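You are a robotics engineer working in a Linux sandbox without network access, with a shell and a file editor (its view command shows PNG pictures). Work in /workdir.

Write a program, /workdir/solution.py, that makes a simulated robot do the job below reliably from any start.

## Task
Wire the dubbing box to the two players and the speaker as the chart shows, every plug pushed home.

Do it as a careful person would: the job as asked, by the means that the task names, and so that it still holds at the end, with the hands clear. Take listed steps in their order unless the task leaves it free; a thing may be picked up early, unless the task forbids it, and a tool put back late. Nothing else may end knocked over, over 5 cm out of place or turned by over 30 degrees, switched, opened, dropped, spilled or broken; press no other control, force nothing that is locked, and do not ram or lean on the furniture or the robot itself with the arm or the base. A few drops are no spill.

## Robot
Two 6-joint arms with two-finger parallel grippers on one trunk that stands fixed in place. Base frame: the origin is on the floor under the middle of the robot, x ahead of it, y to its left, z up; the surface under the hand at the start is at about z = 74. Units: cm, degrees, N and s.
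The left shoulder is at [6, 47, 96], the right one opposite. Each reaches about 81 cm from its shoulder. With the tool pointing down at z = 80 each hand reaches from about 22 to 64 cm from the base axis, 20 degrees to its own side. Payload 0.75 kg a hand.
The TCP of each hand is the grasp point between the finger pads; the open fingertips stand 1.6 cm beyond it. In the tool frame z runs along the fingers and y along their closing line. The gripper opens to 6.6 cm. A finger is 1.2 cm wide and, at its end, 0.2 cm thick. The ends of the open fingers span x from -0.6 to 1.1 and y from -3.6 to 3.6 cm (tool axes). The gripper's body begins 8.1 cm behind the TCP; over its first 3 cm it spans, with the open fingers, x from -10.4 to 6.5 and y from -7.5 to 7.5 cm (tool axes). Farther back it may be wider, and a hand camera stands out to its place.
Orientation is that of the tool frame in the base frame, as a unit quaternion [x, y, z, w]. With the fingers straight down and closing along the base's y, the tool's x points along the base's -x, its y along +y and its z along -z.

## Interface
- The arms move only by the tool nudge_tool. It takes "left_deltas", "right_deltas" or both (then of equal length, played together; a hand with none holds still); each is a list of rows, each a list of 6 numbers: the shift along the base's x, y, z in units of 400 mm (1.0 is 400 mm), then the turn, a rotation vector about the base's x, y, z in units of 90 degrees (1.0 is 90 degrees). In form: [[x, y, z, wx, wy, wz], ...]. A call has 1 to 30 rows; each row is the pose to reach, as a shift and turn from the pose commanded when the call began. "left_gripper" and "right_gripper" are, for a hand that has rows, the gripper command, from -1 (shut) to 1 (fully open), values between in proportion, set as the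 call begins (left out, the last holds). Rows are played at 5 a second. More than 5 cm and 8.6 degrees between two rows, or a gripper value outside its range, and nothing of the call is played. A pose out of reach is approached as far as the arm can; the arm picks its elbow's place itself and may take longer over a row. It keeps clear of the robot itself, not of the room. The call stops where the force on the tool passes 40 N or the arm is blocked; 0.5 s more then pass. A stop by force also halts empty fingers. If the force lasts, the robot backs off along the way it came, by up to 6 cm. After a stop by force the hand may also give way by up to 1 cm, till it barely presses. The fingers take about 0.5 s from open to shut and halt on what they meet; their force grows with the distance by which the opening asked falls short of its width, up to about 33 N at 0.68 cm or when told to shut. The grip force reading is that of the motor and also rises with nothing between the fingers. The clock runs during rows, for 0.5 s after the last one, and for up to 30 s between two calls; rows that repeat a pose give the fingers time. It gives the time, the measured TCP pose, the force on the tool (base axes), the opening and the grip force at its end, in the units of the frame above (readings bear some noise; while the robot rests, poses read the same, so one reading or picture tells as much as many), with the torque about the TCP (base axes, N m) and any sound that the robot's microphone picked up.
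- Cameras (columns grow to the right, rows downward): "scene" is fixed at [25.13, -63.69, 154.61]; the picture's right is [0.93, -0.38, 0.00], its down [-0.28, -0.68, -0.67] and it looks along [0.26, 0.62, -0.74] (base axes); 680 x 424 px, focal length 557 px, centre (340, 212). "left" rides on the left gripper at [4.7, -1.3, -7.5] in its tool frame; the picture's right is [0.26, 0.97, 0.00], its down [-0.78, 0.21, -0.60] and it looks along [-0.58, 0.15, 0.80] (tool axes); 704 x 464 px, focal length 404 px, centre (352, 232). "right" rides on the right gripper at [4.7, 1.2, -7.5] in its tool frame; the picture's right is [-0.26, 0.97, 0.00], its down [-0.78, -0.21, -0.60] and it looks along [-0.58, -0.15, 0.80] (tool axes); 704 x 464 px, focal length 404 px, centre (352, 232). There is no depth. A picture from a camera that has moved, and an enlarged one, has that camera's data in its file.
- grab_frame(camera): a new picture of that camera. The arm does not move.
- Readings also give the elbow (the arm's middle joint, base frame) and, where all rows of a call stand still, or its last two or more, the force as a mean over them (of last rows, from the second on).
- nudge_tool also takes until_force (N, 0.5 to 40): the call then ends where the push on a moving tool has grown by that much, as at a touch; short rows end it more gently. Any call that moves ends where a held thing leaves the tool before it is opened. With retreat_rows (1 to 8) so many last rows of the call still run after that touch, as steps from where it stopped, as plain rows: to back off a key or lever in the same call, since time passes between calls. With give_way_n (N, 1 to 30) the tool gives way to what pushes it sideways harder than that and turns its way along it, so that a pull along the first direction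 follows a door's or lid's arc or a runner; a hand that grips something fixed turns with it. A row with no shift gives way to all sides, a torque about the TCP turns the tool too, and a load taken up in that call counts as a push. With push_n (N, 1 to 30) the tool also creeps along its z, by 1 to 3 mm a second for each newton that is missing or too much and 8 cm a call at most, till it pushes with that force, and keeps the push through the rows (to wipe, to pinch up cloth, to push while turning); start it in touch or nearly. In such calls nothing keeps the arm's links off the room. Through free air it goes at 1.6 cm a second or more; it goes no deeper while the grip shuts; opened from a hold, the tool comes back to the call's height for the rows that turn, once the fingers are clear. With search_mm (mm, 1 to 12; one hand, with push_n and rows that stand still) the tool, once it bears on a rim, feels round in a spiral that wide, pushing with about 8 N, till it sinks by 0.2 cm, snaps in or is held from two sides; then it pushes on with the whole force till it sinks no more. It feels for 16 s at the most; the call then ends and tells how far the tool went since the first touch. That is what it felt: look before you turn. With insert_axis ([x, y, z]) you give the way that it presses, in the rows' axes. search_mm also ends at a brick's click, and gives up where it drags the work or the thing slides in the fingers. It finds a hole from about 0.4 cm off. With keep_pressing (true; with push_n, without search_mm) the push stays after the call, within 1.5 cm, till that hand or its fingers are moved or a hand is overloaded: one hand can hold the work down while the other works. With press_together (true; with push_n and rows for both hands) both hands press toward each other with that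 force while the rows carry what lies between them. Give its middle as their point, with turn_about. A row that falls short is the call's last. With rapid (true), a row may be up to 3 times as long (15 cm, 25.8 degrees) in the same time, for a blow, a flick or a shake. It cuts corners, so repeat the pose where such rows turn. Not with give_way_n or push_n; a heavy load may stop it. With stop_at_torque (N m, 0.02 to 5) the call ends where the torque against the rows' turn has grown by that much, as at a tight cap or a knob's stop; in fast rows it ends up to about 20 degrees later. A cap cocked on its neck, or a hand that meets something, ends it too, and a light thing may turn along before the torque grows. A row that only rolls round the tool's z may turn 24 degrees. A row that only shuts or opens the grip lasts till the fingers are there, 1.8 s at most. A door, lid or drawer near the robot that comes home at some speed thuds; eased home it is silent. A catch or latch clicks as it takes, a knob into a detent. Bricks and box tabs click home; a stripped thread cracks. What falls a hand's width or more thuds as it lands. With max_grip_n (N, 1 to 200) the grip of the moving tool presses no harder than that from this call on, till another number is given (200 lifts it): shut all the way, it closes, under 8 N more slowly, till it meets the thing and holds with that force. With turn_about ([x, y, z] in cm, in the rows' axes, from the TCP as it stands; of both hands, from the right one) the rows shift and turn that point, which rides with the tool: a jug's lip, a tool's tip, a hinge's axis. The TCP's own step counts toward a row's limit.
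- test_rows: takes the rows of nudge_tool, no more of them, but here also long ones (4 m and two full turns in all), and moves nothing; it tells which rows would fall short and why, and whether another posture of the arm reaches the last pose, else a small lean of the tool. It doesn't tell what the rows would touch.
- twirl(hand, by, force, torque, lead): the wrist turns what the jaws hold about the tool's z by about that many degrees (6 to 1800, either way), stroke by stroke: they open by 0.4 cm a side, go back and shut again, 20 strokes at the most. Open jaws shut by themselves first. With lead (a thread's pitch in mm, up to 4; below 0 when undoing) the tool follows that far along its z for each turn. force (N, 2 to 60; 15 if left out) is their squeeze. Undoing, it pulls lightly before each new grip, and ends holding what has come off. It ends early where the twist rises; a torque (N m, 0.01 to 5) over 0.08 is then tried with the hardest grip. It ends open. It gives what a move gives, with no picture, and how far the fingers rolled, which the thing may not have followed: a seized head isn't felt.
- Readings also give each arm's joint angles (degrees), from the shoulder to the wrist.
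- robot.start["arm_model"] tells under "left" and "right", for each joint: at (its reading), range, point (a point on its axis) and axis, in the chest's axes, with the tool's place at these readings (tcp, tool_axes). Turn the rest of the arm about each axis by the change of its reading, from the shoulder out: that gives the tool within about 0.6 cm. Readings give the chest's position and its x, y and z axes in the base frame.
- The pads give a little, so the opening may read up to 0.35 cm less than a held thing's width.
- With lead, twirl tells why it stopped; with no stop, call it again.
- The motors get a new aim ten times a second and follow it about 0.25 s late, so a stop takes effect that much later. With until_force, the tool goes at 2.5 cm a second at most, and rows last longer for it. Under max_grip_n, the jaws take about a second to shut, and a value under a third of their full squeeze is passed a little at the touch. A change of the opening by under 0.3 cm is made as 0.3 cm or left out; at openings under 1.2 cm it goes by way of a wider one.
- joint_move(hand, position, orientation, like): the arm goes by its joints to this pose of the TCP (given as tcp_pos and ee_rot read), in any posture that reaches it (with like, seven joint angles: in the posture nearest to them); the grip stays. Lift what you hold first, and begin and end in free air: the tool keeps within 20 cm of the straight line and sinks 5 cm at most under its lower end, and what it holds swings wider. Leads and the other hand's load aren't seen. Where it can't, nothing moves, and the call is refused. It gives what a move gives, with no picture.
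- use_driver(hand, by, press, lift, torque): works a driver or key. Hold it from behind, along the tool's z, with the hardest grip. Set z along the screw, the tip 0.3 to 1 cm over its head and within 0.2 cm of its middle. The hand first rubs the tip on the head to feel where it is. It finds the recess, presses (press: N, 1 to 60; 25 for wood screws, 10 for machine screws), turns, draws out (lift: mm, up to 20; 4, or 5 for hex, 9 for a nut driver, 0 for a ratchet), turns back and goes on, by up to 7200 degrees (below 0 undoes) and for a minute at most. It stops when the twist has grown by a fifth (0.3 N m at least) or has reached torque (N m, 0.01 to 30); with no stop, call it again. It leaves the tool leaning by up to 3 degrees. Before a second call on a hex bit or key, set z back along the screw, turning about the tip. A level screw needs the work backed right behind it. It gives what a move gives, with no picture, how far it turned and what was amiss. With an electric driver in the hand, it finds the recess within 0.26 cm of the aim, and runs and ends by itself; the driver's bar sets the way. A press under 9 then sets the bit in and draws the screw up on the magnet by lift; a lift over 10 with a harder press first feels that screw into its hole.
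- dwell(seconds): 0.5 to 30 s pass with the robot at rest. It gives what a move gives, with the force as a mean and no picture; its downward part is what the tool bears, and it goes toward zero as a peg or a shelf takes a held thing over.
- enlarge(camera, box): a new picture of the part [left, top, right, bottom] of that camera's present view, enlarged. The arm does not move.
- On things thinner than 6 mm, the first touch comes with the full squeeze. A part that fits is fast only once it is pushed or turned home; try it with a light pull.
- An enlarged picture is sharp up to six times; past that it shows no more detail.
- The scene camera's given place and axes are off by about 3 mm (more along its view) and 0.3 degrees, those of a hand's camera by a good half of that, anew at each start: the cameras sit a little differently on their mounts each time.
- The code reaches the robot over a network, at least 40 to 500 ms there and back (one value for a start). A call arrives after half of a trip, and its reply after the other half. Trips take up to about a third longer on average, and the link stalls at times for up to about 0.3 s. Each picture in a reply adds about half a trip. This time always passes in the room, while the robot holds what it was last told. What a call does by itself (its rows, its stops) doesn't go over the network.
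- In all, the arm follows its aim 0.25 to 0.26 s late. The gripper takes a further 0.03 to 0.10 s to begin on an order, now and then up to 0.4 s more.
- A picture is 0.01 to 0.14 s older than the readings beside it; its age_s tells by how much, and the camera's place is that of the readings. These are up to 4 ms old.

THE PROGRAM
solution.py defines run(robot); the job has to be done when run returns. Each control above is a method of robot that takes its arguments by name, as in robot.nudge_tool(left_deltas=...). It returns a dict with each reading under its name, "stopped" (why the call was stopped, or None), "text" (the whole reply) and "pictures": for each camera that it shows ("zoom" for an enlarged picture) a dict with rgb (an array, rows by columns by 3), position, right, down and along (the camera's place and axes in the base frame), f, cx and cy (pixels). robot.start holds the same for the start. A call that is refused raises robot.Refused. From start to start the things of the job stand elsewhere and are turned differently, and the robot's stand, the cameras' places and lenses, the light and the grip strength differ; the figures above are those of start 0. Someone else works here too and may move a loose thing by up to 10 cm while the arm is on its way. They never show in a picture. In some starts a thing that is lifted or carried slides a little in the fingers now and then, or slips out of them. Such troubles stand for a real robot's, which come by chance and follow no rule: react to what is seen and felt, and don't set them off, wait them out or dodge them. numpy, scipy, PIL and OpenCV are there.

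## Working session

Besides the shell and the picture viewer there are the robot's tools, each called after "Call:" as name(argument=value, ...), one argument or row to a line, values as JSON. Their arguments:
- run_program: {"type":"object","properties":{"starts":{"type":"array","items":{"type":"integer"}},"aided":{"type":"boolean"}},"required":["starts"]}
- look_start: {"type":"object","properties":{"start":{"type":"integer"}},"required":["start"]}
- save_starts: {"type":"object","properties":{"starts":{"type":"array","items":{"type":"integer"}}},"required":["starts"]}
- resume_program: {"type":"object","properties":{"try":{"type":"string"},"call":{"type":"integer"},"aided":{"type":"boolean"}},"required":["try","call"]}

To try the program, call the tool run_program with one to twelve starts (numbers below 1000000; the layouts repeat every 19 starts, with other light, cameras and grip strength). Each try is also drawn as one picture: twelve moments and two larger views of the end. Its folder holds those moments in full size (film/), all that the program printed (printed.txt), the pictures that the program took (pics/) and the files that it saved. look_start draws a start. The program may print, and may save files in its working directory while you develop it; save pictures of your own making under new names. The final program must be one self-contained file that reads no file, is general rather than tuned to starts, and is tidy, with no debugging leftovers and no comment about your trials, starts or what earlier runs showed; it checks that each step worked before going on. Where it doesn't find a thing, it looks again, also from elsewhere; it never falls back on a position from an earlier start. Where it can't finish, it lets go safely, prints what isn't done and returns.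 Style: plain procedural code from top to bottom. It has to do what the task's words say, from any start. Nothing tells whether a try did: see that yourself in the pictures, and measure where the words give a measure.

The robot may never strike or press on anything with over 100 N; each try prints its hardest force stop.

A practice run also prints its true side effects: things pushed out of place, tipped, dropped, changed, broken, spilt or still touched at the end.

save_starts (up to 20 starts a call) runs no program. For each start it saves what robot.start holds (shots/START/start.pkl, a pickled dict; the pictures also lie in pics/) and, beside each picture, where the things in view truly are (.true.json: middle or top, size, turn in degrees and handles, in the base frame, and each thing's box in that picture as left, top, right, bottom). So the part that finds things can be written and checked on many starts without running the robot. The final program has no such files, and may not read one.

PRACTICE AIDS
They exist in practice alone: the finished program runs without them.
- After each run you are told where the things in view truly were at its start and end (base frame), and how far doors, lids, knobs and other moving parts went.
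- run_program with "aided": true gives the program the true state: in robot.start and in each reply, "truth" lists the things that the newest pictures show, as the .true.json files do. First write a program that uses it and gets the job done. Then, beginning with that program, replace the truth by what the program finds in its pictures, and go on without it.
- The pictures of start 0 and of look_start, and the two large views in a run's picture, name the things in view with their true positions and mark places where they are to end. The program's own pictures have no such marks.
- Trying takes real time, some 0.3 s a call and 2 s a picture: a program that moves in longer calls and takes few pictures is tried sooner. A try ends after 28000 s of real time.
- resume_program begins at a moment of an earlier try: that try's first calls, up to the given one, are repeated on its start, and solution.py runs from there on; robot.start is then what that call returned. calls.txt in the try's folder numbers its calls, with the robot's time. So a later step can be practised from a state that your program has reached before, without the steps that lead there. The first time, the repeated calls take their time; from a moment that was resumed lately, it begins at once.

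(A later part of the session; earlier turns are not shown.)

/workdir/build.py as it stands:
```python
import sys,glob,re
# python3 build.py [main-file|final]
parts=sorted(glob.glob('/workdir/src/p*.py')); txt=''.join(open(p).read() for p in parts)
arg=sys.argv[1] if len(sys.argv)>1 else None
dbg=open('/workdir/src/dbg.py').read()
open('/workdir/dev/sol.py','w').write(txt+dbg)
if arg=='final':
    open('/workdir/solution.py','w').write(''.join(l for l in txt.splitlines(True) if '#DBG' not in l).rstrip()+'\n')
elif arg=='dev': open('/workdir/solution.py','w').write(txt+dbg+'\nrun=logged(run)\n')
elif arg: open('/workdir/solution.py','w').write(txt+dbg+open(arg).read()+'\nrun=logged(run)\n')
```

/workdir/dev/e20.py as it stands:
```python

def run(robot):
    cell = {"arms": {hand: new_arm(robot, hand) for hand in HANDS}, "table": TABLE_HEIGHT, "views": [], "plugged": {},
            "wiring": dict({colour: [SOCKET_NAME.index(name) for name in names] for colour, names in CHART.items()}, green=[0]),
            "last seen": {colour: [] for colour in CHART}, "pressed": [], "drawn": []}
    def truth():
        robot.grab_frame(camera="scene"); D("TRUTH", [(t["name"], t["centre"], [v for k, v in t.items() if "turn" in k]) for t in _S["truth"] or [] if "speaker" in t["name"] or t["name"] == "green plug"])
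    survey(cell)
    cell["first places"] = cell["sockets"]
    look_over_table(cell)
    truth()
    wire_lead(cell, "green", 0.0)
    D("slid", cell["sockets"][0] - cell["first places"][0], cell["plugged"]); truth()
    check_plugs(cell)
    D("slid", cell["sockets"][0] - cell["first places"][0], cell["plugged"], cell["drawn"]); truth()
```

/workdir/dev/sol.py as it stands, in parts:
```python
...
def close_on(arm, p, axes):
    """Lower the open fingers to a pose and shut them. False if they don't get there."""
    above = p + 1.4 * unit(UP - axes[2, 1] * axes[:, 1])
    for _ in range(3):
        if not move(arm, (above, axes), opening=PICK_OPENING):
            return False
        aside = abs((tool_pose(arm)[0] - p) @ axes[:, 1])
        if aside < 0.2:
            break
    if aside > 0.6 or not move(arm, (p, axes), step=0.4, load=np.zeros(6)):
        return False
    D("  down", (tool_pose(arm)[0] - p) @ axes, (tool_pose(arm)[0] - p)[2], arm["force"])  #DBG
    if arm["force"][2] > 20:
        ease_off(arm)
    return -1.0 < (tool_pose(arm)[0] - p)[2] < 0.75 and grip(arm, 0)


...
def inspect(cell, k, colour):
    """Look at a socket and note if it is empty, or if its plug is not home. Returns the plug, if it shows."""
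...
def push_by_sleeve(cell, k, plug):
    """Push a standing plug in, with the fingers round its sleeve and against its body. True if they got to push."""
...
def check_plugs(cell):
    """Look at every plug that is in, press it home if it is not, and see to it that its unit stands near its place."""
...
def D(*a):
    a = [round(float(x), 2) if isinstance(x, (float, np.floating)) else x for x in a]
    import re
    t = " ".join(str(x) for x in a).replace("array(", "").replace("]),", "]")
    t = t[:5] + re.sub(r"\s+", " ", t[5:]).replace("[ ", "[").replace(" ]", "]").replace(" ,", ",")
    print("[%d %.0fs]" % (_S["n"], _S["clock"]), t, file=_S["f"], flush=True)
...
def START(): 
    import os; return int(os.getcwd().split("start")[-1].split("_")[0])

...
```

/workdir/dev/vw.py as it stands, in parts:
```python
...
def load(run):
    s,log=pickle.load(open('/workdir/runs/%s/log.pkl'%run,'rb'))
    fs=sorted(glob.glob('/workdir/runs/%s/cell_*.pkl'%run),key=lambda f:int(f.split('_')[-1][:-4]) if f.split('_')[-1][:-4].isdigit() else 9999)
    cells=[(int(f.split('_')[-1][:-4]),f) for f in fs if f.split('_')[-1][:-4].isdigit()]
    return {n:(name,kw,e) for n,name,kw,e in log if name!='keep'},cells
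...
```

Call:
run_program(
  starts=[194,251,272,196],
  aided=true,
)

```text
start 194: the program ran to its end; ended at 111 s after 71 calls; force stops 0; side effects: none; picture: runs/050_start194/film.png
truly, at the start (base frame, cm): green lead middle [36.5, 5.5, 74.3]; green plug middle [31.4, 26.4, 74.6], turned 10.0 degrees; green plug middle [35.4, 27.0, 74.6], turned 10.0 degrees; white lead middle [35.8, -49.3, 74.3]; white plug middle [32.1, -35.9, 74.6], turned 8.0 degrees; white plug middle [36.2, -35.4, 74.6], turned 8.0 degrees; red lead middle [46.9, -40.1, 74.5]; red plug middle [48.0, -30.5, 74.8], turned -13.0 degrees; red plug middle [51.7, -32.0, 74.6], turned -22.0 degrees; yellow lead middle [37.4, -35.1, 74.9]; yellow plug middle [36.0, -25.4, 74.6], turned -5.0 degrees; yellow plug middle [40.0, -25.8, 74.6], turned -5.0 degrees; blue lead middle [49.6, 17.4, 74.3]; blue plug middle [50.8, 31.7, 74.6], turned 4.0 degrees; orange lead middle [46.9, -0.4, 74.3]; orange plug middle [44.5, 18.5, 74.6], turned 3.0 degrees
truly, at the end (base frame, cm): green lead middle [31.8, 16.1, 73.8]; green plug middle [54.8, 19.6, 78.2], turned -94.0 degrees; white lead middle [35.8, -49.3, 74.3]; white plug middle [32.1, -35.9, 74.6], turned 8.0 degrees; white plug middle [36.2, -35.4, 74.6], turned 8.0 degrees; red lead middle [46.9, -40.1, 74.5]; red plug middle [48.0, -30.5, 74.8], turned -13.0 degrees; red plug middle [51.7, -32.0, 74.6], turned -22.0 degrees; yellow lead middle [37.4, -35.1, 74.9]; yellow plug middle [36.0, -25.4, 74.6], turned -5.0 degrees; yellow plug middle [40.0, -25.8, 74.6], turned -5.0 degrees; blue lead middle [49.6, 17.4, 74.3]; blue plug middle [46.8, 31.4, 74.6], turned 4.0 degrees; blue plug middle [50.8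, 31.7, 74.6], turned 4.0 degrees; orange lead middle [46.9, -0.4, 74.3]; orange plug middle [44.5, 18.5, 74.6], turned 3.0 degrees

start 251: the program ran to its end; ended at 122 s after 79 calls; force stops 0; side effects: none; picture: runs/050_start251/film.png
truly, at the start (base frame, cm): green lead middle [36.5, 5.5, 74.3]; green plug middle [31.4, 26.4, 74.6], turned 10.0 degrees; green plug middle [35.4, 27.0, 74.6], turned 10.0 degrees; white lead middle [35.8, -49.3, 74.3]; white plug middle [32.1, -35.9, 74.6], turned 8.0 degrees; white plug middle [36.2, -35.4, 74.6], turned 8.0 degrees; red lead middle [46.9, -40.1, 74.5]; red plug middle [48.0, -30.5, 74.8], turned -13.0 degrees; red plug middle [51.7, -32.0, 74.6], turned -22.0 degrees; yellow lead middle [37.4, -35.1, 74.9]; yellow plug middle [36.0, -25.4, 74.6], turned -5.0 degrees; yellow plug middle [40.0, -25.8, 74.6], turned -5.0 degrees; blue lead middle [49.6, 17.4, 74.3]; blue plug middle [46.8, 31.4, 74.6], turned 4.0 degrees; blue plug middle [50.8, 31.7, 74.6], turned 4.0 degrees; orange lead middle [46.9, -0.4, 74.3]
truly, at the end (base frame, cm): green lead middle [31.7, 16.1, 73.7]; green plug middle [55.0, 19.6, 78.2], turned -91.0 degrees; green plug middle [35.7, 27.0, 74.7], turned -161.0 degrees; white lead middle [35.8, -49.3, 74.3]; white plug middle [32.1, -35.9, 74.6], turned 8.0 degrees; white plug middle [36.2, -35.4, 74.6], turned 8.0 degrees; red lead middle [46.9, -40.1, 74.5]; red plug middle [48.0, -30.5, 74.8], turned -13.0 degrees; red plug middle [51.7, -32.0, 74.6], turned -22.0 degrees; yellow lead middle [37.4, -35.1, 74.9]; yellow plug middle [36.0, -25.4, 74.6], turned -5.0 degrees; yellow plug middle [40.0, -25.8, 74.6], turned -5.0 degrees; blue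 lead middle [49.6, 17.4, 74.3]; blue plug middle [46.8, 31.4, 74.6], turned 4.0 degrees; blue plug middle [50.8, 31.7, 74.6], turned 4.0 degrees; orange lead middle [46.9, -0.4, 74.3]

start 272: the program ran to its end; ended at 130 s after 92 calls; force stops 0; side effects: none; picture: runs/050_start272/film.png
truly, at the start (base frame, cm): green lead middle [28.9, -4.0, 74.0]; green plug middle [30.9, 17.3, 74.6], turned -10.0 degrees; green plug middle [34.8, 16.6, 74.6], turned -10.0 degrees; white lead middle [30.4, -49.6, 74.3]; white plug middle [29.3, -35.8, 74.6], turned -2.0 degrees; white plug middle [33.3, -36.0, 74.6], turned -2.0 degrees; red lead middle [51.8, -31.0, 74.5]; red plug middle [47.1, -22.6, 74.8], turned 23.0 degrees; red plug middle [51.0, -21.6, 74.6], turned 14.0 degrees; yellow lead middle [41.0, -43.4, 74.4]; yellow plug middle [39.7, -33.6, 74.8], turned 3.0 degrees; yellow plug middle [44.0, -34.1, 74.6], turned -8.0 degrees; blue lead middle [49.1, 11.6, 74.4]; blue plug middle [48.2, 25.8, 74.6], turned -5.0 degrees; blue plug middle [52.2, 25.5, 74.6], turned -5.0 degrees; orange lead middle [46.6, 5.4, 74.3]
truly, at the end (base frame, cm): green lead middle [30.6, 7.4, 70.4]; green plug middle [30.1, 17.7, 74.7], turned -42.0 degrees; green plug middle [57.1, 15.9, 78.2], turned -78.0 degrees; white lead middle [30.4, -49.6, 74.3]; white plug middle [29.3, -35.8, 74.6], turned -2.0 degrees; white plug middle [33.3, -36.0, 74.6], turned -2.0 degrees; red lead middle [51.8, -31.0, 74.5]; red plug middle [47.1, -22.6, 74.8], turned 23.0 degrees; red plug middle [51.0, -21.6, 74.6], turned 14.0 degrees; yellow lead middle [41.0, -43.4, 74.4]; yellow plug middle [39.7, -33.6, 74.8], turned 3.0 degrees; yellow plug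 middle [44.0, -34.1, 74.6], turned -8.0 degrees; blue lead middle [49.1, 11.6, 74.4]; blue plug middle [48.2, 25.8, 74.6], turned -5.0 degrees; blue plug middle [52.2, 25.5, 74.6], turned -5.0 degrees; orange lead middle [46.6, 5.4, 74.3]

start 196: the program ran to its end; ended at 138 s after 79 calls; force stops 0; side effects: none; picture: runs/050_start196/film.png
truly, at the start (base frame, cm): green lead middle [28.9, -4.0, 74.0]; green plug middle [30.8, 17.3, 74.6], turned -10.0 degrees; green plug middle [34.8, 16.6, 74.6], turned -10.0 degrees; white lead middle [30.4, -49.6, 74.3]; white plug middle [29.3, -35.8, 74.6], turned -2.0 degrees; white plug middle [33.3, -35.9, 74.6], turned -2.0 degrees; red lead middle [51.8, -31.0, 74.5]; red plug middle [47.1, -22.6, 74.8], turned 23.0 degrees; red plug middle [51.0, -21.6, 74.6], turned 14.0 degrees; yellow lead middle [41.0, -43.3, 74.4]; yellow plug middle [39.8, -33.6, 74.8], turned 3.0 degrees; yellow plug middle [44.0, -34.1, 74.6], turned -8.0 degrees; blue lead middle [49.0, 11.6, 74.4]; blue plug middle [48.2, 25.9, 74.6], turned -5.0 degrees; blue plug middle [52.2, 25.5, 74.6], turned -5.0 degrees; orange lead middle [46.6, 5.4, 74.3]
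truly, at the end (base frame, cm): green lead middle [30.9, 7.6, 73.3]; green plug middle [55.8, 14.7, 78.2], turned -77.0 degrees; green plug middle [35.1, 16.5, 74.7], turned 0.0 degrees; white lead middle [30.4, -49.6, 74.3]; white plug middle [29.3, -35.8, 74.6], turned -2.0 degrees; white plug middle [33.3, -35.9, 74.6], turned -2.0 degrees; red lead middle [51.8, -31.0, 74.5]; red plug middle [47.1, -22.6, 74.8], turned 23.0 degrees; red plug middle [51.0, -21.6, 74.6], turned 14.0 degrees; yellow lead middle [41.0, -43.3, 74.4]; yellow plug middle [39.8, -33.6, 74.8], turned 3.0 degrees; yellow plug middle [44.0, -34.1, 74.6], turned -8.0 degrees; blue lead middle [49.0, 11.6, 74.4]; blue plug middle [48.2, 25.9, 74.6], turned -5.0 degrees; blue plug middle [52.2, 25.5, 74.6], turned -5.0 degrees; orange lead middle [46.6, 5.4, 74.3]
```

```bash
cd /workdir && for s in 194 251 272 196; do echo == $s; grep "push\|slid\|TRUTH\|inspect\|drawn\|snap\|UNIT" runs/050_start$s/dbg.txt | cut -c1-140 | head -34; done
```

```text
== 194
[34 52s] TRUTH [('green plug', [31.4, 26.4, 74.6], [] ('green plug', [35.4, 27.0, 74.6], [])]
[61 100s]     push 5.0 [0.16 0. 0.02] [-12.17 6.37 3.5] 1.17 [0. 0.] [0. 0. 0.]
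[62 101s]     push 8.0 [0.29 0.01 -0.01] [-17.32 7.55 3.1] 1.17 [-0. -0.16] [0. 0. -0.]
[63 102s]    !! left ['heard: snap'] [53.85 19.94 79.34]
[63 102s]     push 11.0 [0.63 0.03 0.02] [-17.02 5.63 1.1] 1.17 [-0.11 -0.07] [1. 1. -1.]
[64 104s]     push 11.0 [0.71 0.05 0.02] [-19.24 7.25 2.8] 1.17 [-0.38 -0.22] [1. 1. -1.]
[67 108s] slid [0. 0. 0.] {0: True}
[68 108s] TRUTH [('green plug', [54.8, 19.6, 78.2], [] ('green plug', [35.7, 27.0, 74.7], [])]
[70 110s]   inspect speaker INPUT True empty [] gap 0.03 match 1.0 rim 0.97 [0.07 0.13 -0.15] [1. -0.02 -0.01]
[70 110s] slid [0. 0. 0.] {0: True} []
[71 110s] TRUTH [('green plug', [54.8, 19.6, 78.2], [])]
== 251
[40 62s] TRUTH [('green plug', [31.4, 26.4, 74.6], [] ('green plug', [35.4, 27.0, 74.6], [])]
[67 108s]     push 5.0 [0.16 0.01 0.01] [-12.3 5.6 2.] 1.16 [0. 0.] [0. -0. -0.]
[68 110s]     push 8.0 [0.28 0.02 -0.] [-13.89 5.89 3.6] 1.16 [-0.09 -0.08] [1. -0. -1.]
[69 111s]     push 11.0 [0.36 0.04 0.02] [-17.77 6.41 3.8] 1.16 [-0.29 -0.07] [1. 0. -1.]
[70 112s]     push 14.0 [0.43 0.06 0.01] [-20.95 6.79 3.6] 1.16 [-0.6 -0.22] [1. 0. -2.]
[71 114s]    !! left ['heard: snap'] [54.05 19.79 79.36]
[71 114s]     push 17.0 [0.78 0.09 0.01] [-20.75 6.78 1.5] 1.16 [-1.11 -0.3] [2. -0. -2.]
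[72 115s]     push 17.0 [1.03 0.03 -0.01] [-20.84 5.28 0.9] 1.16 [-1.8 -0.36] [2. -1. -3.]
[75 119s] slid [0. 0. 0.] {0: True}
[76 119s] TRUTH [('green plug', [55.0, 19.6, 78.2], [] ('green plug', [35.7, 27.0, 74.7], [])]
[78 121s]   inspect speaker INPUT True empty [] gap 0.0 match 1.0 rim 0.98 [0.26 0.08 -0.17] [1. -0.04 0.01]
[78 121s] slid [0. 0. 0.] {0: True} []
[79 121s] TRUTH [('green plug', [55.0, 19.6, 78.2], [] ('green plug', [35.7, 27.0, 74.7], [])]
== 272
[48 70s] TRUTH [('green plug', [30.9, 17.3, 74.6], [] ('green plug', [34.8, 16.6, 74.6], [])]
[80 118s]     push 5.0 [0.23 0.04 -0.01] [-11.69 8.08 1.7] 1.18 [0. 0.] [0. 0. -0.]
[81 119s]     push 5.0 [0.35 0.02 -0.02] [-14.31 11.2 3.4] 1.18 [-0.3 0.05] [0. 0. -0.]
[82 120s]     push 8.0 [0.47 0.02 -0.02] [-18.09 14.21 3.2] 1.18 [-0.49 0.19] [1. 0. -0.]
[83 122s]     push 11.0 [0.65 -0.02 -0.03] [-15.74 6.72 1.9] 1.18 [-0.68 0.35] [1. 1. -0.]
[84 123s]     push 14.0 [0.83 -0.14 0.01] [-20.62 9.89 1.2] 1.18 [-0.5 0.59] [2. 1. -1.]
[85 124s]     push 17.0 [1.95 0.31 -0.04] [-16.64 7.25 -1.6] 1.18 [0.6 0.5] [2. 0. -1.]
[86 125s]    !! left ['heard: snap'] [55.97 16.08 79.36]
[86 125s]   UNIT 0 moved [1.19 1.11 0.] 0.0
[88 128s] slid [1.19 1.11 0.] {0: True}
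[89 128s] TRUTH [('green plug', [30.1, 17.7, 74.7], [] ('green plug', [57.1, 15.9, 78.2], [])]
[91 130s]   inspect speaker INPUT True empty [] gap 0.05 match 1.0 rim 0.98 [0.47 0.1 -0.47] [1. -0.02 0.04]
[91 130s] slid [1.19 1.11 0.] {0: True} []
[92 130s] TRUTH [('green plug', [30.1, 17.7, 74.7], [] ('green plug', [57.1, 15.9, 78.2], [])]
== 196
[40 71s] TRUTH [('green plug', [30.8, 17.3, 74.6], [] ('green plug', [34.8, 16.6, 74.6], [])]
[68 124s]     push 5.0 [0.1 0.01 0.01] [-15.45 11.21 2.7] 1.16 [0. 0.] [0. 0. -0.]
[69 125s]     push 8.0 [0.12 0.02 0.01] [-14.9 8.99 2.] 1.16 [-0.05 -0.04] [1. 0. -0.]
[70 127s]     push 11.0 [0.27 0.04 0.02] [-19.21 11.48 3.2] 1.16 [-0.16 -0.1] [1. 1. -1.]
[71 128s]    !! left ['heard: snap'] [54.47 15.05 79.45]
[71 128s]     push 14.0 [0.5 0.04 -0.] [-19.82 9.57 1.] 1.16 [-0.45 -0.26] [2. 1. -2.]
[72 130s]     push 14.0 [0.71 0.06 -0.03] [-21.54 11.67 2.6] 1.16 [-0.78 -0.25] [3. 0. -2.]
[75 134s] slid [0. 0. 0.] {0: True}
[76 134s] TRUTH [('green plug', [55.8, 14.7, 78.2], [] ('green plug', [35.1, 16.5, 74.7], [])]
[78 137s]   inspect speaker INPUT True empty [] gap -0.05 match 1.0 rim 0.99 [0.51 0.07 -0.46] [1. -0.04 0.05]
[78 137s] slid [0. 0. 0.] {0: True} []
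[79 137s] TRUTH [('green plug', [55.8, 14.7, 78.2], [] ('green plug', [35.1, 16.5, 74.7], [])]
```

```bash
cd /workdir && python3 - <<'E'
import re,glob
for run in ['024_start194','024_start196','024_start191','027_start213','030_start232','039_start249','039_start240','039_start246']:
    try: L=open(f'runs/{run}/dbg.txt').read().split('\n')
    except Exception: continue
    out=[];snap=False;cur=None
    for i,l in enumerate(L):
        if 'heard: snap' in l:
            m=next((re.search(r'push (\S+)',x) for x in L[i:i+3]+L[i-1:i] if ' push ' in x),None)
            h=next((re.search(r'(HOME \S+ \S+ \d+|pressed)',x) for x in L[i:i+8] if 'HOME' in x or 'pressed' in x),None)
            out.append(f"{(h[1].split()[-1] if h else '?').replace('pressed','S')}:{m[1][:-2] if m else '?'}")
    print(run,' '.join(out))
E
grep -h "^.*survey" runs/024_start194/dbg.txt runs/050_start194/dbg.txt runs/050_start251/dbg.txt | cut -c1-170; grep -h "held" runs/050_start194/dbg.txt | tail -1
```

```text
024_start194 3:17 S:18 8:14 S:18 4:20 S:21 S:21 10:20 6:20 11:14 S:27 5:11
024_start196 3:17 S:21 8:17 9:11 S:15 1:14 7:17 10:17 6:20 S:21 S:21 S:15
024_start191 S:18 S:15 8:17 9:17 4:17 1:17 7:20 10:14 S:18 S:30 0:17 5:14
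039_start249 3:17 2:14 8:20 9:14 4:17 1:14 S:21 10:14 S:18 S:27 S:21 S:21
039_start240 3:11 2:14 8:17 9:14 4:14 1:17 7:11 S:21 6:14 S:15 S:24 S:18
039_start246 3:17 2:17 8:17 9:17 4:20 S:15 7:11 10:20 S:18 11:11 0:17 S:21
[28 43s] survey True table 73.96 [5 3 3 5 4 5 4 4 5 2 2 2] [55.73 20.02 2.96 60.96 2.17 0.02 61.05 -18.08 0.29 59.4 -42.5 -10.51] 1.0
[28 44s] survey True table 74.08 [5 4 3 5 4 4 4 4 5 2 2 2] [55.8 20.03 3.1 61. 2.18 -0.03 61.11 -18.06 0.31 59.42 -42.49 -10.61] 1.0
[28 42s] survey True table 74.09 [5 3 2 5 4 4 4 4 4 3 2 2] [55.76 19.84 3.22 60.96 1.99 0.14 61.01 -18.28 0.12 59.24 -42.67 -10.77] 1.0
[51 87s]   held [0.04 0.08 1.46] lean 30.24 skew 0.0 match 0.92 open 1.17
```

```bash
cd /workdir && python3 - <<'E'
s=open('dev/e20.py').read()
s=s.replace('''    check_plugs(cell)
''','''    for _ in range(3):
        plug = inspect(cell, 0, "green")
        if plug: push_by_sleeve(cell, 0, plug)
    cell["plugged"][0] = True
    D("slid", cell["sockets"][0] - cell["first places"][0], cell["plugged"]); truth()
    if START() == 213: return
    check_plugs(cell)
''')
open('dev/e20.py','w').write(s)
E
python3 build.py dev/e20.py
```

```text
(no output)
```

Call:
run_program(
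  starts=[194,251,213,272],
  aided=true,
)

```text
start 194: the program ran to its end; ended at 244 s after 168 calls; force stops 0; side effects: none; picture: runs/051_start194/film.png
truly, at the start (base frame, cm): green lead middle [36.5, 5.5, 74.3]; green plug middle [31.4, 26.4, 74.6], turned 10.0 degrees; green plug middle [35.4, 27.0, 74.6], turned 10.0 degrees; white lead middle [35.8, -49.3, 74.3]; white plug middle [32.1, -35.9, 74.6], turned 8.0 degrees; white plug middle [36.2, -35.4, 74.6], turned 8.0 degrees; red lead middle [46.9, -40.1, 74.5]; red plug middle [48.0, -30.5, 74.8], turned -13.0 degrees; red plug middle [51.7, -32.0, 74.6], turned -22.0 degrees; yellow lead middle [37.4, -35.1, 74.9]; yellow plug middle [36.0, -25.4, 74.6], turned -5.0 degrees; yellow plug middle [40.0, -25.8, 74.6], turned -5.0 degrees; blue lead middle [49.6, 17.4, 74.3]; blue plug middle [50.8, 31.7, 74.6], turned 4.0 degrees; orange lead middle [46.9, -0.4, 74.3]; orange plug middle [44.5, 18.5, 74.6], turned 3.0 degrees
truly, at the end (base frame, cm): green lead middle [34.4, 17.3, 74.4]; green plug middle [60.0, 21.0, 78.2], turned -81.0 degrees; white lead middle [35.8, -49.3, 74.3]; white plug middle [32.1, -35.9, 74.6], turned 8.0 degrees; white plug middle [36.2, -35.4, 74.6], turned 8.0 degrees; red lead middle [46.9, -40.1, 74.5]; red plug middle [48.0, -30.5, 74.8], turned -13.0 degrees; red plug middle [51.7, -32.0, 74.6], turned -22.0 degrees; yellow lead middle [37.4, -35.1, 74.9]; yellow plug middle [36.0, -25.4, 74.6], turned -5.0 degrees; yellow plug middle [40.0, -25.8, 74.6], turned -5.0 degrees; blue lead middle [49.6, 17.4, 74.3]; blue plug middle [46.8, 31.4, 74.6], turned 4.0 degrees; blue plug middle [50.8, 31.7, 74.6], turned 4.0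 degrees; orange lead middle [46.9, -0.4, 74.3]; orange plug middle [44.5, 18.5, 74.7], turned 3.0 degrees

start 251: the program ran to its end; ended at 224 s after 156 calls; force stops 0; side effects: none; picture: runs/051_start251/film.png
truly, at the start (base frame, cm): green lead middle [36.5, 5.5, 74.3]; green plug middle [31.4, 26.4, 74.6], turned 10.0 degrees; green plug middle [35.4, 27.0, 74.6], turned 10.0 degrees; white lead middle [35.8, -49.3, 74.3]; white plug middle [32.1, -35.9, 74.6], turned 8.0 degrees; white plug middle [36.2, -35.4, 74.6], turned 8.0 degrees; red lead middle [46.9, -40.1, 74.5]; red plug middle [48.0, -30.5, 74.8], turned -13.0 degrees; red plug middle [51.7, -32.0, 74.6], turned -22.0 degrees; yellow lead middle [37.4, -35.1, 74.9]; yellow plug middle [36.0, -25.4, 74.6], turned -5.0 degrees; yellow plug middle [40.0, -25.8, 74.6], turned -5.0 degrees; blue lead middle [49.6, 17.4, 74.3]; blue plug middle [46.8, 31.4, 74.6], turned 4.0 degrees; blue plug middle [50.8, 31.7, 74.6], turned 4.0 degrees; orange lead middle [46.9, -0.4, 74.3]
truly, at the end (base frame, cm): green lead middle [33.8, 16.9, 74.3]; green plug middle [58.8, 20.9, 78.2], turned -88.0 degrees; green plug middle [35.8, 27.0, 74.7], turned -161.0 degrees; white lead middle [35.8, -49.3, 74.3]; white plug middle [32.1, -35.9, 74.6], turned 8.0 degrees; white plug middle [36.2, -35.4, 74.6], turned 8.0 degrees; red lead middle [46.9, -40.1, 74.5]; red plug middle [48.0, -30.5, 74.8], turned -13.0 degrees; red plug middle [51.7, -32.0, 74.6], turned -22.0 degrees; yellow lead middle [37.4, -35.1, 74.9]; yellow plug middle [36.0, -25.4, 74.6], turned -5.0 degrees; yellow plug middle [40.0, -25.8, 74.6], turned -5.0 degrees; blue lead middle [49.6, 17.4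, 74.3]; blue plug middle [46.8, 31.4, 74.6], turned 4.0 degrees; blue plug middle [50.8, 31.7, 74.6], turned 4.0 degrees; orange lead middle [46.9, -0.4, 74.3]

start 213: the program ran to its end; ended at 235 s after 169 calls; force stops 3, the hardest at 41 N; side effects: none; picture: runs/051_start213/film.png
truly, at the start (base frame, cm): green lead middle [36.5, 5.5, 74.3]; green plug middle [31.4, 26.4, 74.6], turned 10.0 degrees; green plug middle [35.4, 27.0, 74.6], turned 10.0 degrees; white lead middle [35.8, -49.3, 74.3]; white plug middle [32.1, -35.9, 74.6], turned 8.0 degrees; white plug middle [36.2, -35.4, 74.6], turned 8.0 degrees; red lead middle [46.9, -40.1, 74.5]; red plug middle [48.0, -30.5, 74.8], turned -13.0 degrees; red plug middle [51.7, -32.0, 74.6], turned -22.0 degrees; yellow lead middle [37.4, -35.1, 74.9]; yellow plug middle [36.0, -25.4, 74.6], turned -5.0 degrees; yellow plug middle [40.0, -25.8, 74.6], turned -5.0 degrees; blue lead middle [49.6, 17.4, 74.3]; blue plug middle [46.8, 31.4, 74.6], turned 4.0 degrees; blue plug middle [50.8, 31.7, 74.6], turned 4.0 degrees; orange lead middle [46.9, -0.4, 74.3]
truly, at the end (base frame, cm): green lead middle [34.3, 16.9, 74.4]; green plug middle [59.9, 20.6, 78.2], turned -81.0 degrees; green plug middle [35.7, 27.0, 74.7], turned -159.0 degrees; white lead middle [35.8, -49.3, 74.3]; white plug middle [32.1, -35.9, 74.6], turned 8.0 degrees; white plug middle [36.2, -35.4, 74.6], turned 8.0 degrees; red lead middle [46.9, -40.1, 74.5]; red plug middle [48.0, -30.5, 74.8], turned -13.0 degrees; red plug middle [51.7, -32.0, 74.6], turned -22.0 degrees; yellow lead middle [37.4, -35.1, 74.9]; yellow plug middle [36.0, -25.4, 74.6], turned -5.0 degrees; yellow plug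 middle [40.0, -25.8, 74.6], turned -5.0 degrees; blue lead middle [49.6, 17.4, 74.3]; orange lead middle [46.9, -0.4, 74.3]; orange plug middle [44.5, 18.5, 74.6], turned 3.0 degrees; orange plug middle [48.5, 18.7, 74.6], turned 3.0 degrees

start 272: the program ran to its end; ended at 260 s after 199 calls; force stops 3, the hardest at 40 N; side effects: none; picture: runs/051_start272/film.png
truly, at the start (base frame, cm): green lead middle [28.9, -4.0, 74.0]; green plug middle [30.9, 17.3, 74.6], turned -10.0 degrees; green plug middle [34.8, 16.6, 74.6], turned -10.0 degrees; white lead middle [30.4, -49.6, 74.3]; white plug middle [29.3, -35.8, 74.6], turned -2.0 degrees; white plug middle [33.3, -36.0, 74.6], turned -2.0 degrees; red lead middle [51.8, -31.0, 74.5]; red plug middle [47.1, -22.6, 74.8], turned 23.0 degrees; red plug middle [51.0, -21.6, 74.6], turned 14.0 degrees; yellow lead middle [41.0, -43.4, 74.4]; yellow plug middle [39.7, -33.6, 74.8], turned 3.0 degrees; yellow plug middle [44.0, -34.1, 74.6], turned -8.0 degrees; blue lead middle [49.1, 11.6, 74.4]; blue plug middle [48.2, 25.8, 74.6], turned -5.0 degrees; blue plug middle [52.2, 25.5, 74.6], turned -5.0 degrees; orange lead middle [46.6, 5.4, 74.3]
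truly, at the end (base frame, cm): green lead middle [32.2, 8.3, 70.9]; green plug middle [30.1, 17.7, 74.7], turned -42.0 degrees; green plug middle [59.7, 17.9, 78.2], turned -77.0 degrees; white lead middle [30.4, -49.6, 74.3]; white plug middle [29.3, -35.8, 74.6], turned -2.0 degrees; white plug middle [33.3, -36.0, 74.6], turned -2.0 degrees; red lead middle [51.8, -31.0, 74.5]; red plug middle [47.1, -22.6, 74.8], turned 23.0 degrees; red plug middle [51.0, -21.6, 74.6], turned 14.0 degrees; yellow lead middle [41.0, -43.4, 74.4]; yellow plug middle [39.7, -33.6, 74.8], turned 3.0 degrees; yellow plug middle [44.0, -34.1, 74.6], turned -8.0 degrees; blue lead middle [49.1, 11.6, 74.4]; blue plug middle [48.3, 25.8, 74.7], turned -5.0 degrees; blue plug middle [52.3, 25.5, 74.7], turned -5.0 degrees; orange lead middle [46.6, 5.4, 74.3]
```

```bash
cd /workdir && for s in 194 251 272; do echo == $s; grep "slid" runs/051_start$s/dbg.txt | cut -c1-100; awk '/slid/{n++} n>=2' runs/051_start$s/dbg.txt | grep -v "down" | cut -c1-140 | head -44; done
```

```text
== 194
[68 109s] slid [0. 0. 0.] {0: True}
[126 188s] slid [5.13 1.74 0.] {0: True}
[167 243s] slid [5.13 1.74 0.] {0: True} [np.int64(0)]
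[126 188s] slid [5.13 1.74 0.] {0: True}
[127 188s] TRUTH [('green plug', [60.0, 21.0, 78.2], [])]
[129 191s]   inspect speaker INPUT True empty [] gap 0.03 match 1.0 rim 0.97 [0.11 -0.15 -0.19] [1. -0.05 0.02]
[131 193s]   inspect speaker INPUT True empty [] gap 0.03 match 1.0 rim 0.97 [0.1 -0.16 -0.18] [1. -0.05 0.01]
[133 196s]   above 0.1 1.0 0.98 5.0 8.38
[137 202s]   sleeve l [0.29 0.05 0.04] 1.15 0.1
[138 203s]     push 5.0 [0.14 -0.02 0.] [-14.95 5.98 -7.5] 1.15 [0. 0.] [-0. -0. -0.]
[139 205s]     push 8.0 [0.34 -0.03 0.] [-14.05 6.59 -6.1] 1.15 [-0.15 -0.01] [-1. -0. -1.]
[140 206s]    !! left ['heard: pop'] [57.89 21.51 78.21]
[140 206s]     push 11.0 [1.08 0.06 -0.23] [-7.32 2.34 -2.9] 1.15 [-0.37 -0.02] [-1. 0. -0.]
[141 207s]   drawn [-1.09 -0.03 -0.23] {'pop'} 1.15
[145 212s]   inspect speaker INPUT True empty [] gap 1.38 match 0.98 rim 0.96 [-1.01 -0.03 -0.46] [1. -0.02 -0.02]
[147 215s]   above 1.3 1.0 0.98 5.0 7.63
[150 220s]   sleeve l [0. 0.03 0.02] 0.6 1.3
[151 222s]     push 9.0 [0.31 0.15 0.11] [-10.39 1.69 2.9] 0.55 [0. 0.] [-0. -1. -0.]
[152 223s]     push 9.0 [0.39 0.11 0.12] [-13.77 3.62 4.1] 0.55 [-1.2 -0.88] [-0. -1. -1.]
[153 224s]     push 12.0 [0.4 0.03 0.1] [-16.86 4.45 7.] 0.53 [-2.08 -1.84] [-0. -1. -1.]
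[154 225s]     push 15.0 [0.51 -0.15 0.06] [-21.34 7.09 6.2] 0.53 [-2.32 -2.64] [0. -1. -2.]
[155 227s]     push 18.0 [0.54 -0.19 0.02] [-26.75 6.14 9.7] 0.53 [-1.13 -3.12] [0. -1. -2.]
[156 228s]     push 21.0 [0.55 -0.16 0.] [-26.07 3.03 9.1] 0.55 [0.39 -3.28] [0. -1. -2.]
[157 229s]     push 24.0 [0.58 -0.15 -0.03] [-28.28 1.85 8.4] 0.55 [1.66 -3.29] [0. -1. -2.]
[158 231s]     push 27.0 [0.7 -0.13 -0.09] [-32.58 2.69 7.2] 0.57 [2.85 -3.06] [1. -1. -3.]
[159 232s]     push 30.0 [1.01 0.06 -0.02] [-31.6 0.18 5.7] 0.55 [3.88 -2.36] [1. -2. -4.]
[160 233s]    !! left ['heard: snap'] [57.3 21.64 78.24]
[160 233s]     push 30.0 [1.34 0.07 0.14] [-27.92 -2.25 4.9] 0.53 [3.39 -2.21] [2. -2. -5.]
[161 234s]     push 30.0 [1.41 0.04 0.04] [-31.51 -0.62 7.1] 0.53 [2.82 -3.35] [2. -3. -6.]
[163 237s]   pressed True 0.53
[167 243s]   inspect speaker INPUT True empty [] gap 0.05 match 1.0 rim 0.97 [0.08 -0.16 -0.2] [1. -0.05 0.02]
[167 243s] slid [5.13 1.74 0.] {0: True} [np.int64(0)]
[168 243s] TRUTH [('green plug', [60.0, 21.0, 78.2], [])]
== 251
[75 119s] slid [0. 0. 0.] {0: True}
[132 195s] slid [4.64 1.45 0.] {0: True}
[155 223s] slid [3.67 1.46 0.] {0: True} [np.int64(0)]
[132 195s] slid [4.64 1.45 0.] {0: True}
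[133 195s] TRUTH [('green plug', [60.0, 20.8, 78.2], [] ('green plug', [35.7, 27.0, 74.7], [])]
[135 198s]   inspect speaker INPUT True empty [] gap -0.02 match 1.0 rim 0.98 [0.61 -0.11 -0.19] [1. -0.06 0.03]
[137 199s]   inspect speaker INPUT True empty [] gap -0.02 match 1.0 rim 0.98 [0.64 -0.11 -0.22] [1. -0.06 0.03]
[139 202s]   above 0.05 1.0 0.99 0.0 8.63
[144 210s]   sleeve l [0.13 -0.01 0.05] 1.16 0.05
[145 211s]     push 5.0 [0.04 0.01 0.03] [-16.58 7.04 -7.1] 1.16 [0. 0.] [-0. -0. 0.]
[146 212s]     push 8.0 [0.19 -0.02 0.09] [-14.19 5.43 -7.2] 1.16 [0.07 -0.24] [-1. -0. 0.]
[147 213s]     push 11.0 [0.38 -0.06 0.03] [-18.29 5.54 -4.3] 1.16 [-0.1 -0.96] [-1. -0. 1.]
[148 214s]     push 14.0 [0.67 -0.07 -0.01] [-18.89 3.85 -0.3] 1.16 [-0.6 -1.21] [-1. -0. 1.]
[149 216s]     push 14.0 [0.97 -0.05 -0.01] [-16.9 1.84 0.9] 1.16 [-1.2 -1.15] [-2. -0. 2.]
[150 217s]     push 14.0 [1.21 0. -0.02] [-17.49 2.24 -1.] 1.16 [-1.56 -1.09] [-2. -0. 2.]
[151 218s]   drawn [-1.21 0.01 -0.01] set() 1.16
[151 218s]   UNIT 0 moved [-0.97 0.01 -0.01] 0.0
[155 223s]   inspect speaker INPUT True empty [] gap 0.03 match 1.0 rim 0.97 [0.39 -0.03 -0.17] [1. -0.05 0.02]
[155 223s] slid [3.67 1.46 0.] {0: True} [np.int64(0)]
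[156 223s] TRUTH [('green plug', [58.8, 20.9, 78.2], [] ('green plug', [35.8, 27.0, 74.7], [])]
== 272
[101 144s] slid [4.23 3.3 0.] {0: True}
[155 209s] slid [4.23 3.3 0.] {0: True}
[198 260s] slid [4.24 3.4 0.] {0: True} [np.int64(0)]
[155 209s] slid [4.23 3.3 0.] {0: True}
[156 209s] TRUTH [('green plug', [30.1, 17.7, 74.7], [] ('green plug', [59.6, 17.7, 78.2], [])]
[158 211s]   inspect speaker INPUT True empty [] gap -0.02 match 1.0 rim 0.99 [-0.07 -0.05 -0.6] [1. -0.09 0.04]
[160 213s]   inspect speaker INPUT True empty [] gap -0.02 match 1.0 rim 0.98 [-0.06 -0.05 -0.56] [1. -0.09 0.04]
[162 215s]   above 0.15 1.0 0.98 0.0 11.6
[166 220s]   sleeve l [0.13 0.12 -0.] 1.18 0.15
[167 222s]     push 5.0 [0.17 -0.1 0.09] [-15.66 10.55 -7.4] 1.18 [0. 0.] [-0. -0. -0.]
[168 223s]     push 8.0 [0.39 -0.21 0.12] [-16.06 7.58 -7.] 1.18 [-0.79 -0.71] [-0. 0. -0.]
[169 224s]     push 11.0 [0.75 -0.25 0.09] [-17.7 5.11 -5.2] 1.18 [-2.2 -1.69] [-1. 0. 0.]
[170 225s]     push 11.0 [1.39 -0.17 0.03] [-11.54 2.55 -3.4] 1.18 [-2.2 -2.2] [-1. 1. 1.]
[171 226s]   drawn [-1.5 -0.04 -0.05] set() 1.18
[171 226s]   UNIT 0 moved [-1.2 -0.03 -0.04] 0.0
[175 231s]   inspect speaker INPUT True empty [] gap 0.78 match 1.0 rim 0.97 [-0.39 -0.03 -0.6] [1. -0.05 0.06]
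[177 233s]   above 0.93 1.0 0.98 0.0 10.79
[181 239s]   sleeve l [0.22 0.1 0.03] 0.67 0.93
[182 240s]     push 9.0 [0.18 0.07 -0.03] [-12.05 5.55 3.1] 0.66 [0. 0.] [0. -0. -0.]
[183 241s]     push 12.0 [0.28 0.08 -0.03] [-15.99 7.25 4.7] 0.66 [-0.52 0.22] [0. -0. -1.]
[184 242s]     push 15.0 [0.7 0.19 0.02] [-13.77 4.06 -0.1] 0.66 [-1.12 0.45] [1. -1. -2.]
[185 244s]     push 15.0 [1.07 0.29 0.09] [-15.91 6.11 3.7] 0.66 [-2.6 0.28] [1. -1. -2.]
[186 245s]     push 15.0 [1.16 0.28 0.08] [-22.14 9.18 5.4] 0.66 [-3. -0.46] [1. -1. -2.]
[187 246s]     push 18.0 [1.5 0.36 0.04] [-17.19 5.35 3.1] 0.66 [-3.6 -1.13] [2. -2. -3.]
[188 247s]     push 18.0 [1.56 0.36 0.05] [-20.13 4.91 5.2] 0.66 [-3.6 -1.44] [2. -2. -3.]
[189 248s]     push 21.0 [1.57 0.34 0.03] [-29.51 11.57 6.9] 0.66 [-4.2 -1.86] [2. -2. -4.]
[190 249s]     push 24.0 [1.61 0.27 0.] [-30.09 6.58 6.8] 0.67 [-4.8 -2.08] [2. -2. -4.]
[191 251s]     push 27.0 [1.62 0.27 -0.01] [-36.99 12.95 8.8] 0.67 [-5.4 -2.11] [3. -2. -5.]
[192 252s]     push 30.0 [1.63 0.27 -0.01] [-35.94 8.46 8.6] 0.67 [-6. -2.05] [3. -2. -5.]
[193 253s]    !! left ['stopped in row 3 (left hand): the arm was blocked; the commanded pose is now the measured one'] [56.67 18.02 78.03]
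[193 253s]    !! limp [7.66 -0.14 -2.54 4.03 -1. 0.45] [-0.5 0.8 2.] stopped in row 3 (left hand): the arm was blocked; the commanded pose i
[193 253s]     push 33.0 [1.5 0.18 0.01] [-0.33 0.88 2.] 0.67 [-6.6 -1.94] [4. -2. -5.]
[194 254s]   pressed False 0.67
[198 260s]   inspect speaker INPUT False empty [] gap 0.0 match 1.0 rim 0.98 [1.21 -0.09 -0.62] [1. -0.07 0.05]
[198 260s]   UNIT 0 moved [1.21 0.13 -0.57] 0.0
[198 260s] slid [4.24 3.4 0.] {0: True} [np.int64(0)]
[199 260s] TRUTH [('green plug', [30.1, 17.7, 74.7], [] ('green plug', [59.7, 17.9, 78.2], [])]
```

```bash
cd /workdir; ls runs/051_start213/pics | grep "scene.png"; grep -n "^UNIT_\|^SOCKETS" -A1 src/p2_sockets.py | cut -c1-200 | head -14; python3 - <<'E'
import cv2,glob,numpy as np
P=sorted(glob.glob('runs/051_start213/pics/*scene.png'))
ims=[cv2.imread(p) for p in (P[0],P[-1])]
cv2.imwrite('view/m.png',np.hstack([cv2.resize(i[20:200,270:450],None,fx=4,fy=4,interpolation=cv2.INTER_CUBIC) for i in ims]))
E
```

```text
000_scene.png
042_scene.png
138_scene.png
199_scene.png
5:SOCKETS = [("speaker INPUT", 0, 0.0, 1), ("tape LEFT", 1, 2.25, -1), ("tape RIGHT", 1, -2.25, -1)]
6:SOCKETS += [("port %d" % (k + 1), 2, 10.0 - 4 * k, 1) for k in range(6)]
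7:SOCKETS += [("video VIDEO", 3, 4.5, 1), ("video LEFT", 3, 0.0, 1), ("video RIGHT", 3, -4.5, 1)]
8-SOCKET_NAME = [s[0] for s in SOCKETS]
--
10:UNIT_PLACE = np.array([38.0, 20.3, 0.0, -24.5])     # roughly, when the units stand side by side
11:UNIT_LEFT = np.array([6.5, 13.3, 13.5, 9.6])        # the panels' ends, from the middle of their sockets
12:UNIT_RIGHT = np.array([-3.5, -5.8, -13.5, -20.4])
13:UNIT_HEIGHT = np.array([17.0, 11.0, 9.0, 10.5])
14-TABLE_CORNER = np.array([-35.0, 59.0])              # the near left one, from the middle of the ports
```

View /workdir/view/m.png

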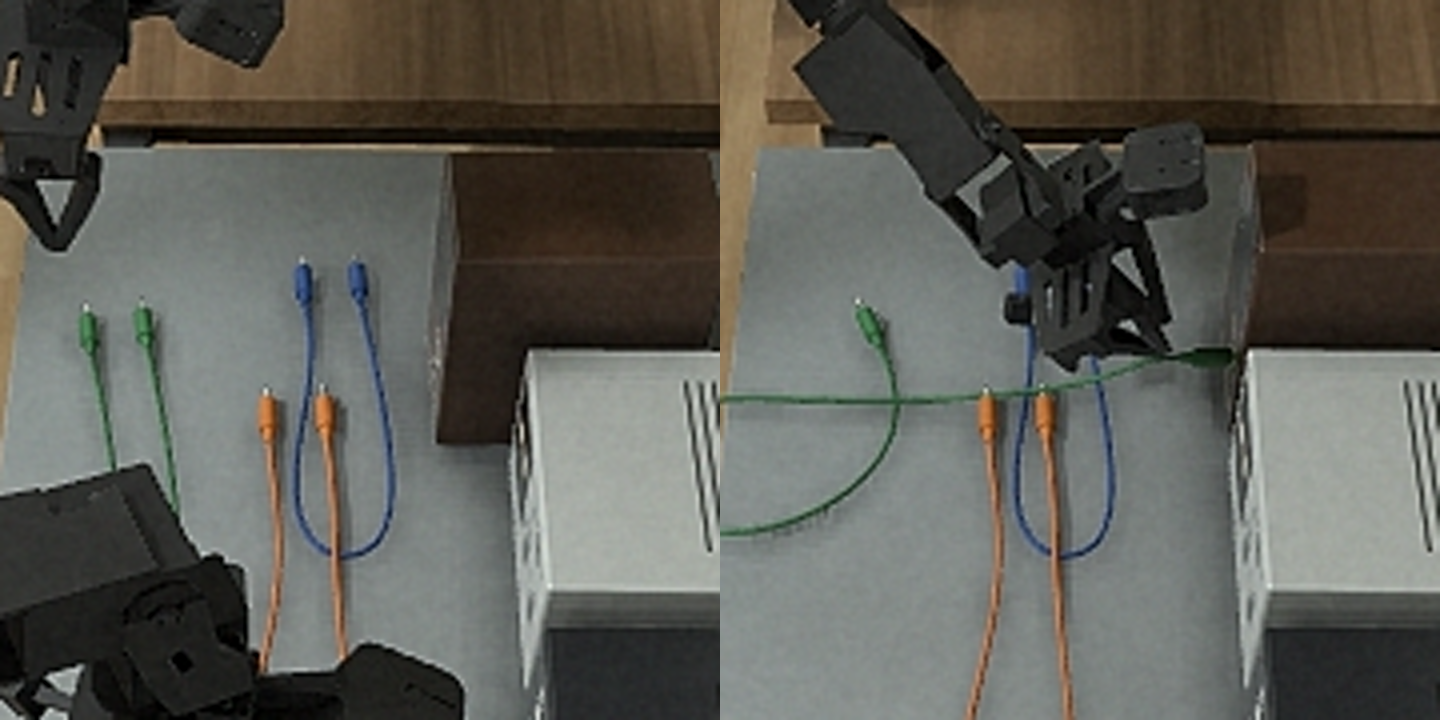

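```bash
cd /workdir && python3 - <<'E'
import cv2,glob,numpy as np
P=sorted(glob.glob('runs/051_start213/pics/*scene.png'))
ims=[cv2.imread(p) for p in (P[1],P[-1])]
cv2.imwrite('view/m.png',np.vstack([cv2.resize(cv2.convertScaleAbs(i[45:135,360:510],alpha=1.8),None,fx=6,fy=6,interpolation=cv2.INTER_CUBIC) for i in ims]))
E
cat runs/051_start213/pics/199_scene.json
```

```text
{"position": [46.6, -65.68, 168.25], "right": [0.9999, 0.0118, 0.0], "down": [0.0102, -0.8603, -0.5097], "along": [-0.006, 0.5096, -0.8604], "f": 445.2, "cx": 340.0, "cy": 212.0, "age_s": 0.112}
```

View /workdir/view/m.png

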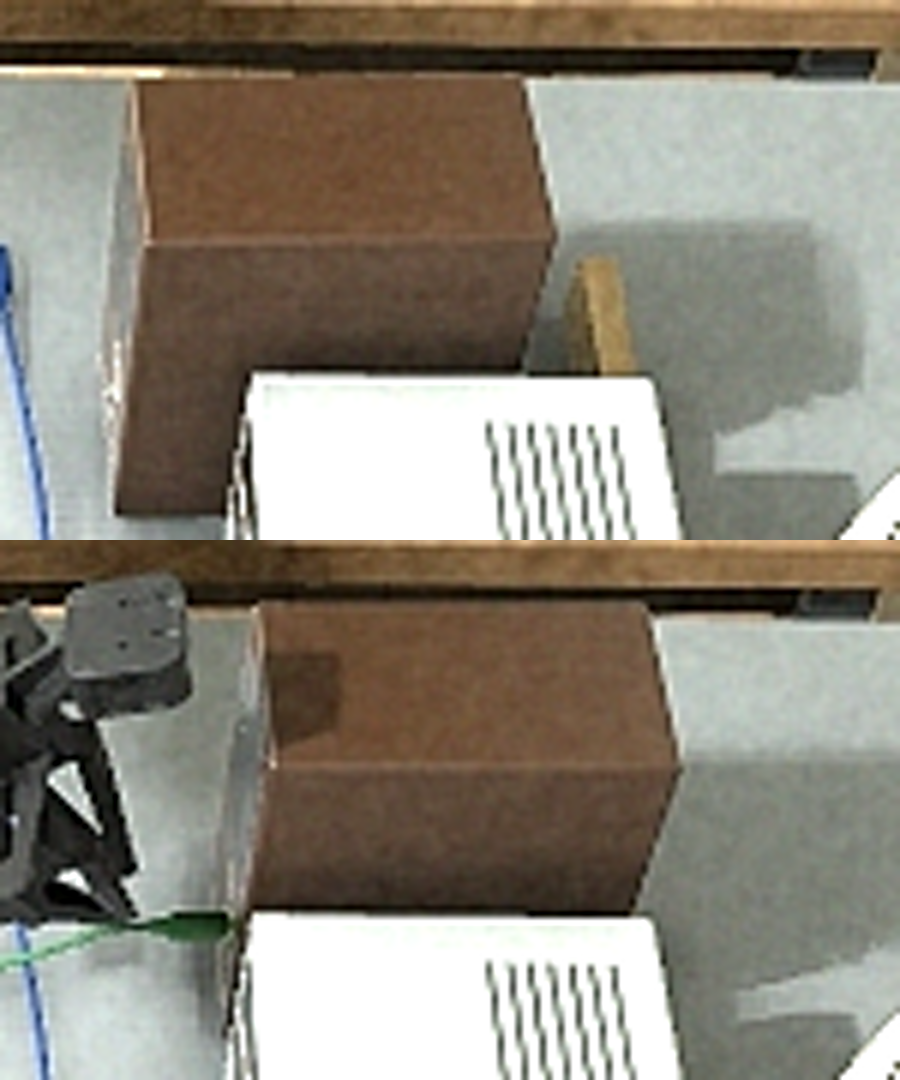

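```bash
cd /workdir && python3 - <<'E'
import numpy as np,json
c=json.load(open('runs/051_start213/pics/199_scene.json'))
def w(px,z):
    u,v=360+px[0]/6,45+px[1]/6
    d=np.array(c['along'])+(u-c['cx'])/c['f']*np.array(c['right'])+(v-c['cy'])/c['f']*np.array(c['down'])
    return np.array(c['position'])+d*(z-c['position'][2])/d[2]
for z in (89,90,91):
    a=np.array([w(p,z) for p in [(135,78),(525,75),(555,238),(148,243)]]);b=np.array([w(p,z) for p in [(260,64),(648,60),(680,224),(272,228)]])
    print(z,a.round(1)[:,:2].tolist(),(b-a).mean(0).round(2),np.linalg.norm((b-a).mean(0)).round(2))
E
```

```text
89 [[56.6, 28.0], [73.5, 28.4], [73.6, 18.5], [56.7, 18.0]] [5.36 0.95 0.  ] 5.44
90 [[56.4, 26.8], [73.1, 27.2], [73.3, 17.4], [56.6, 16.9]] [5.29 0.94 0.  ] 5.37
91 [[56.3, 25.6], [72.8, 26.0], [72.9, 16.3], [56.5, 15.9]] [5.23 0.92 0.  ] 5.31
```

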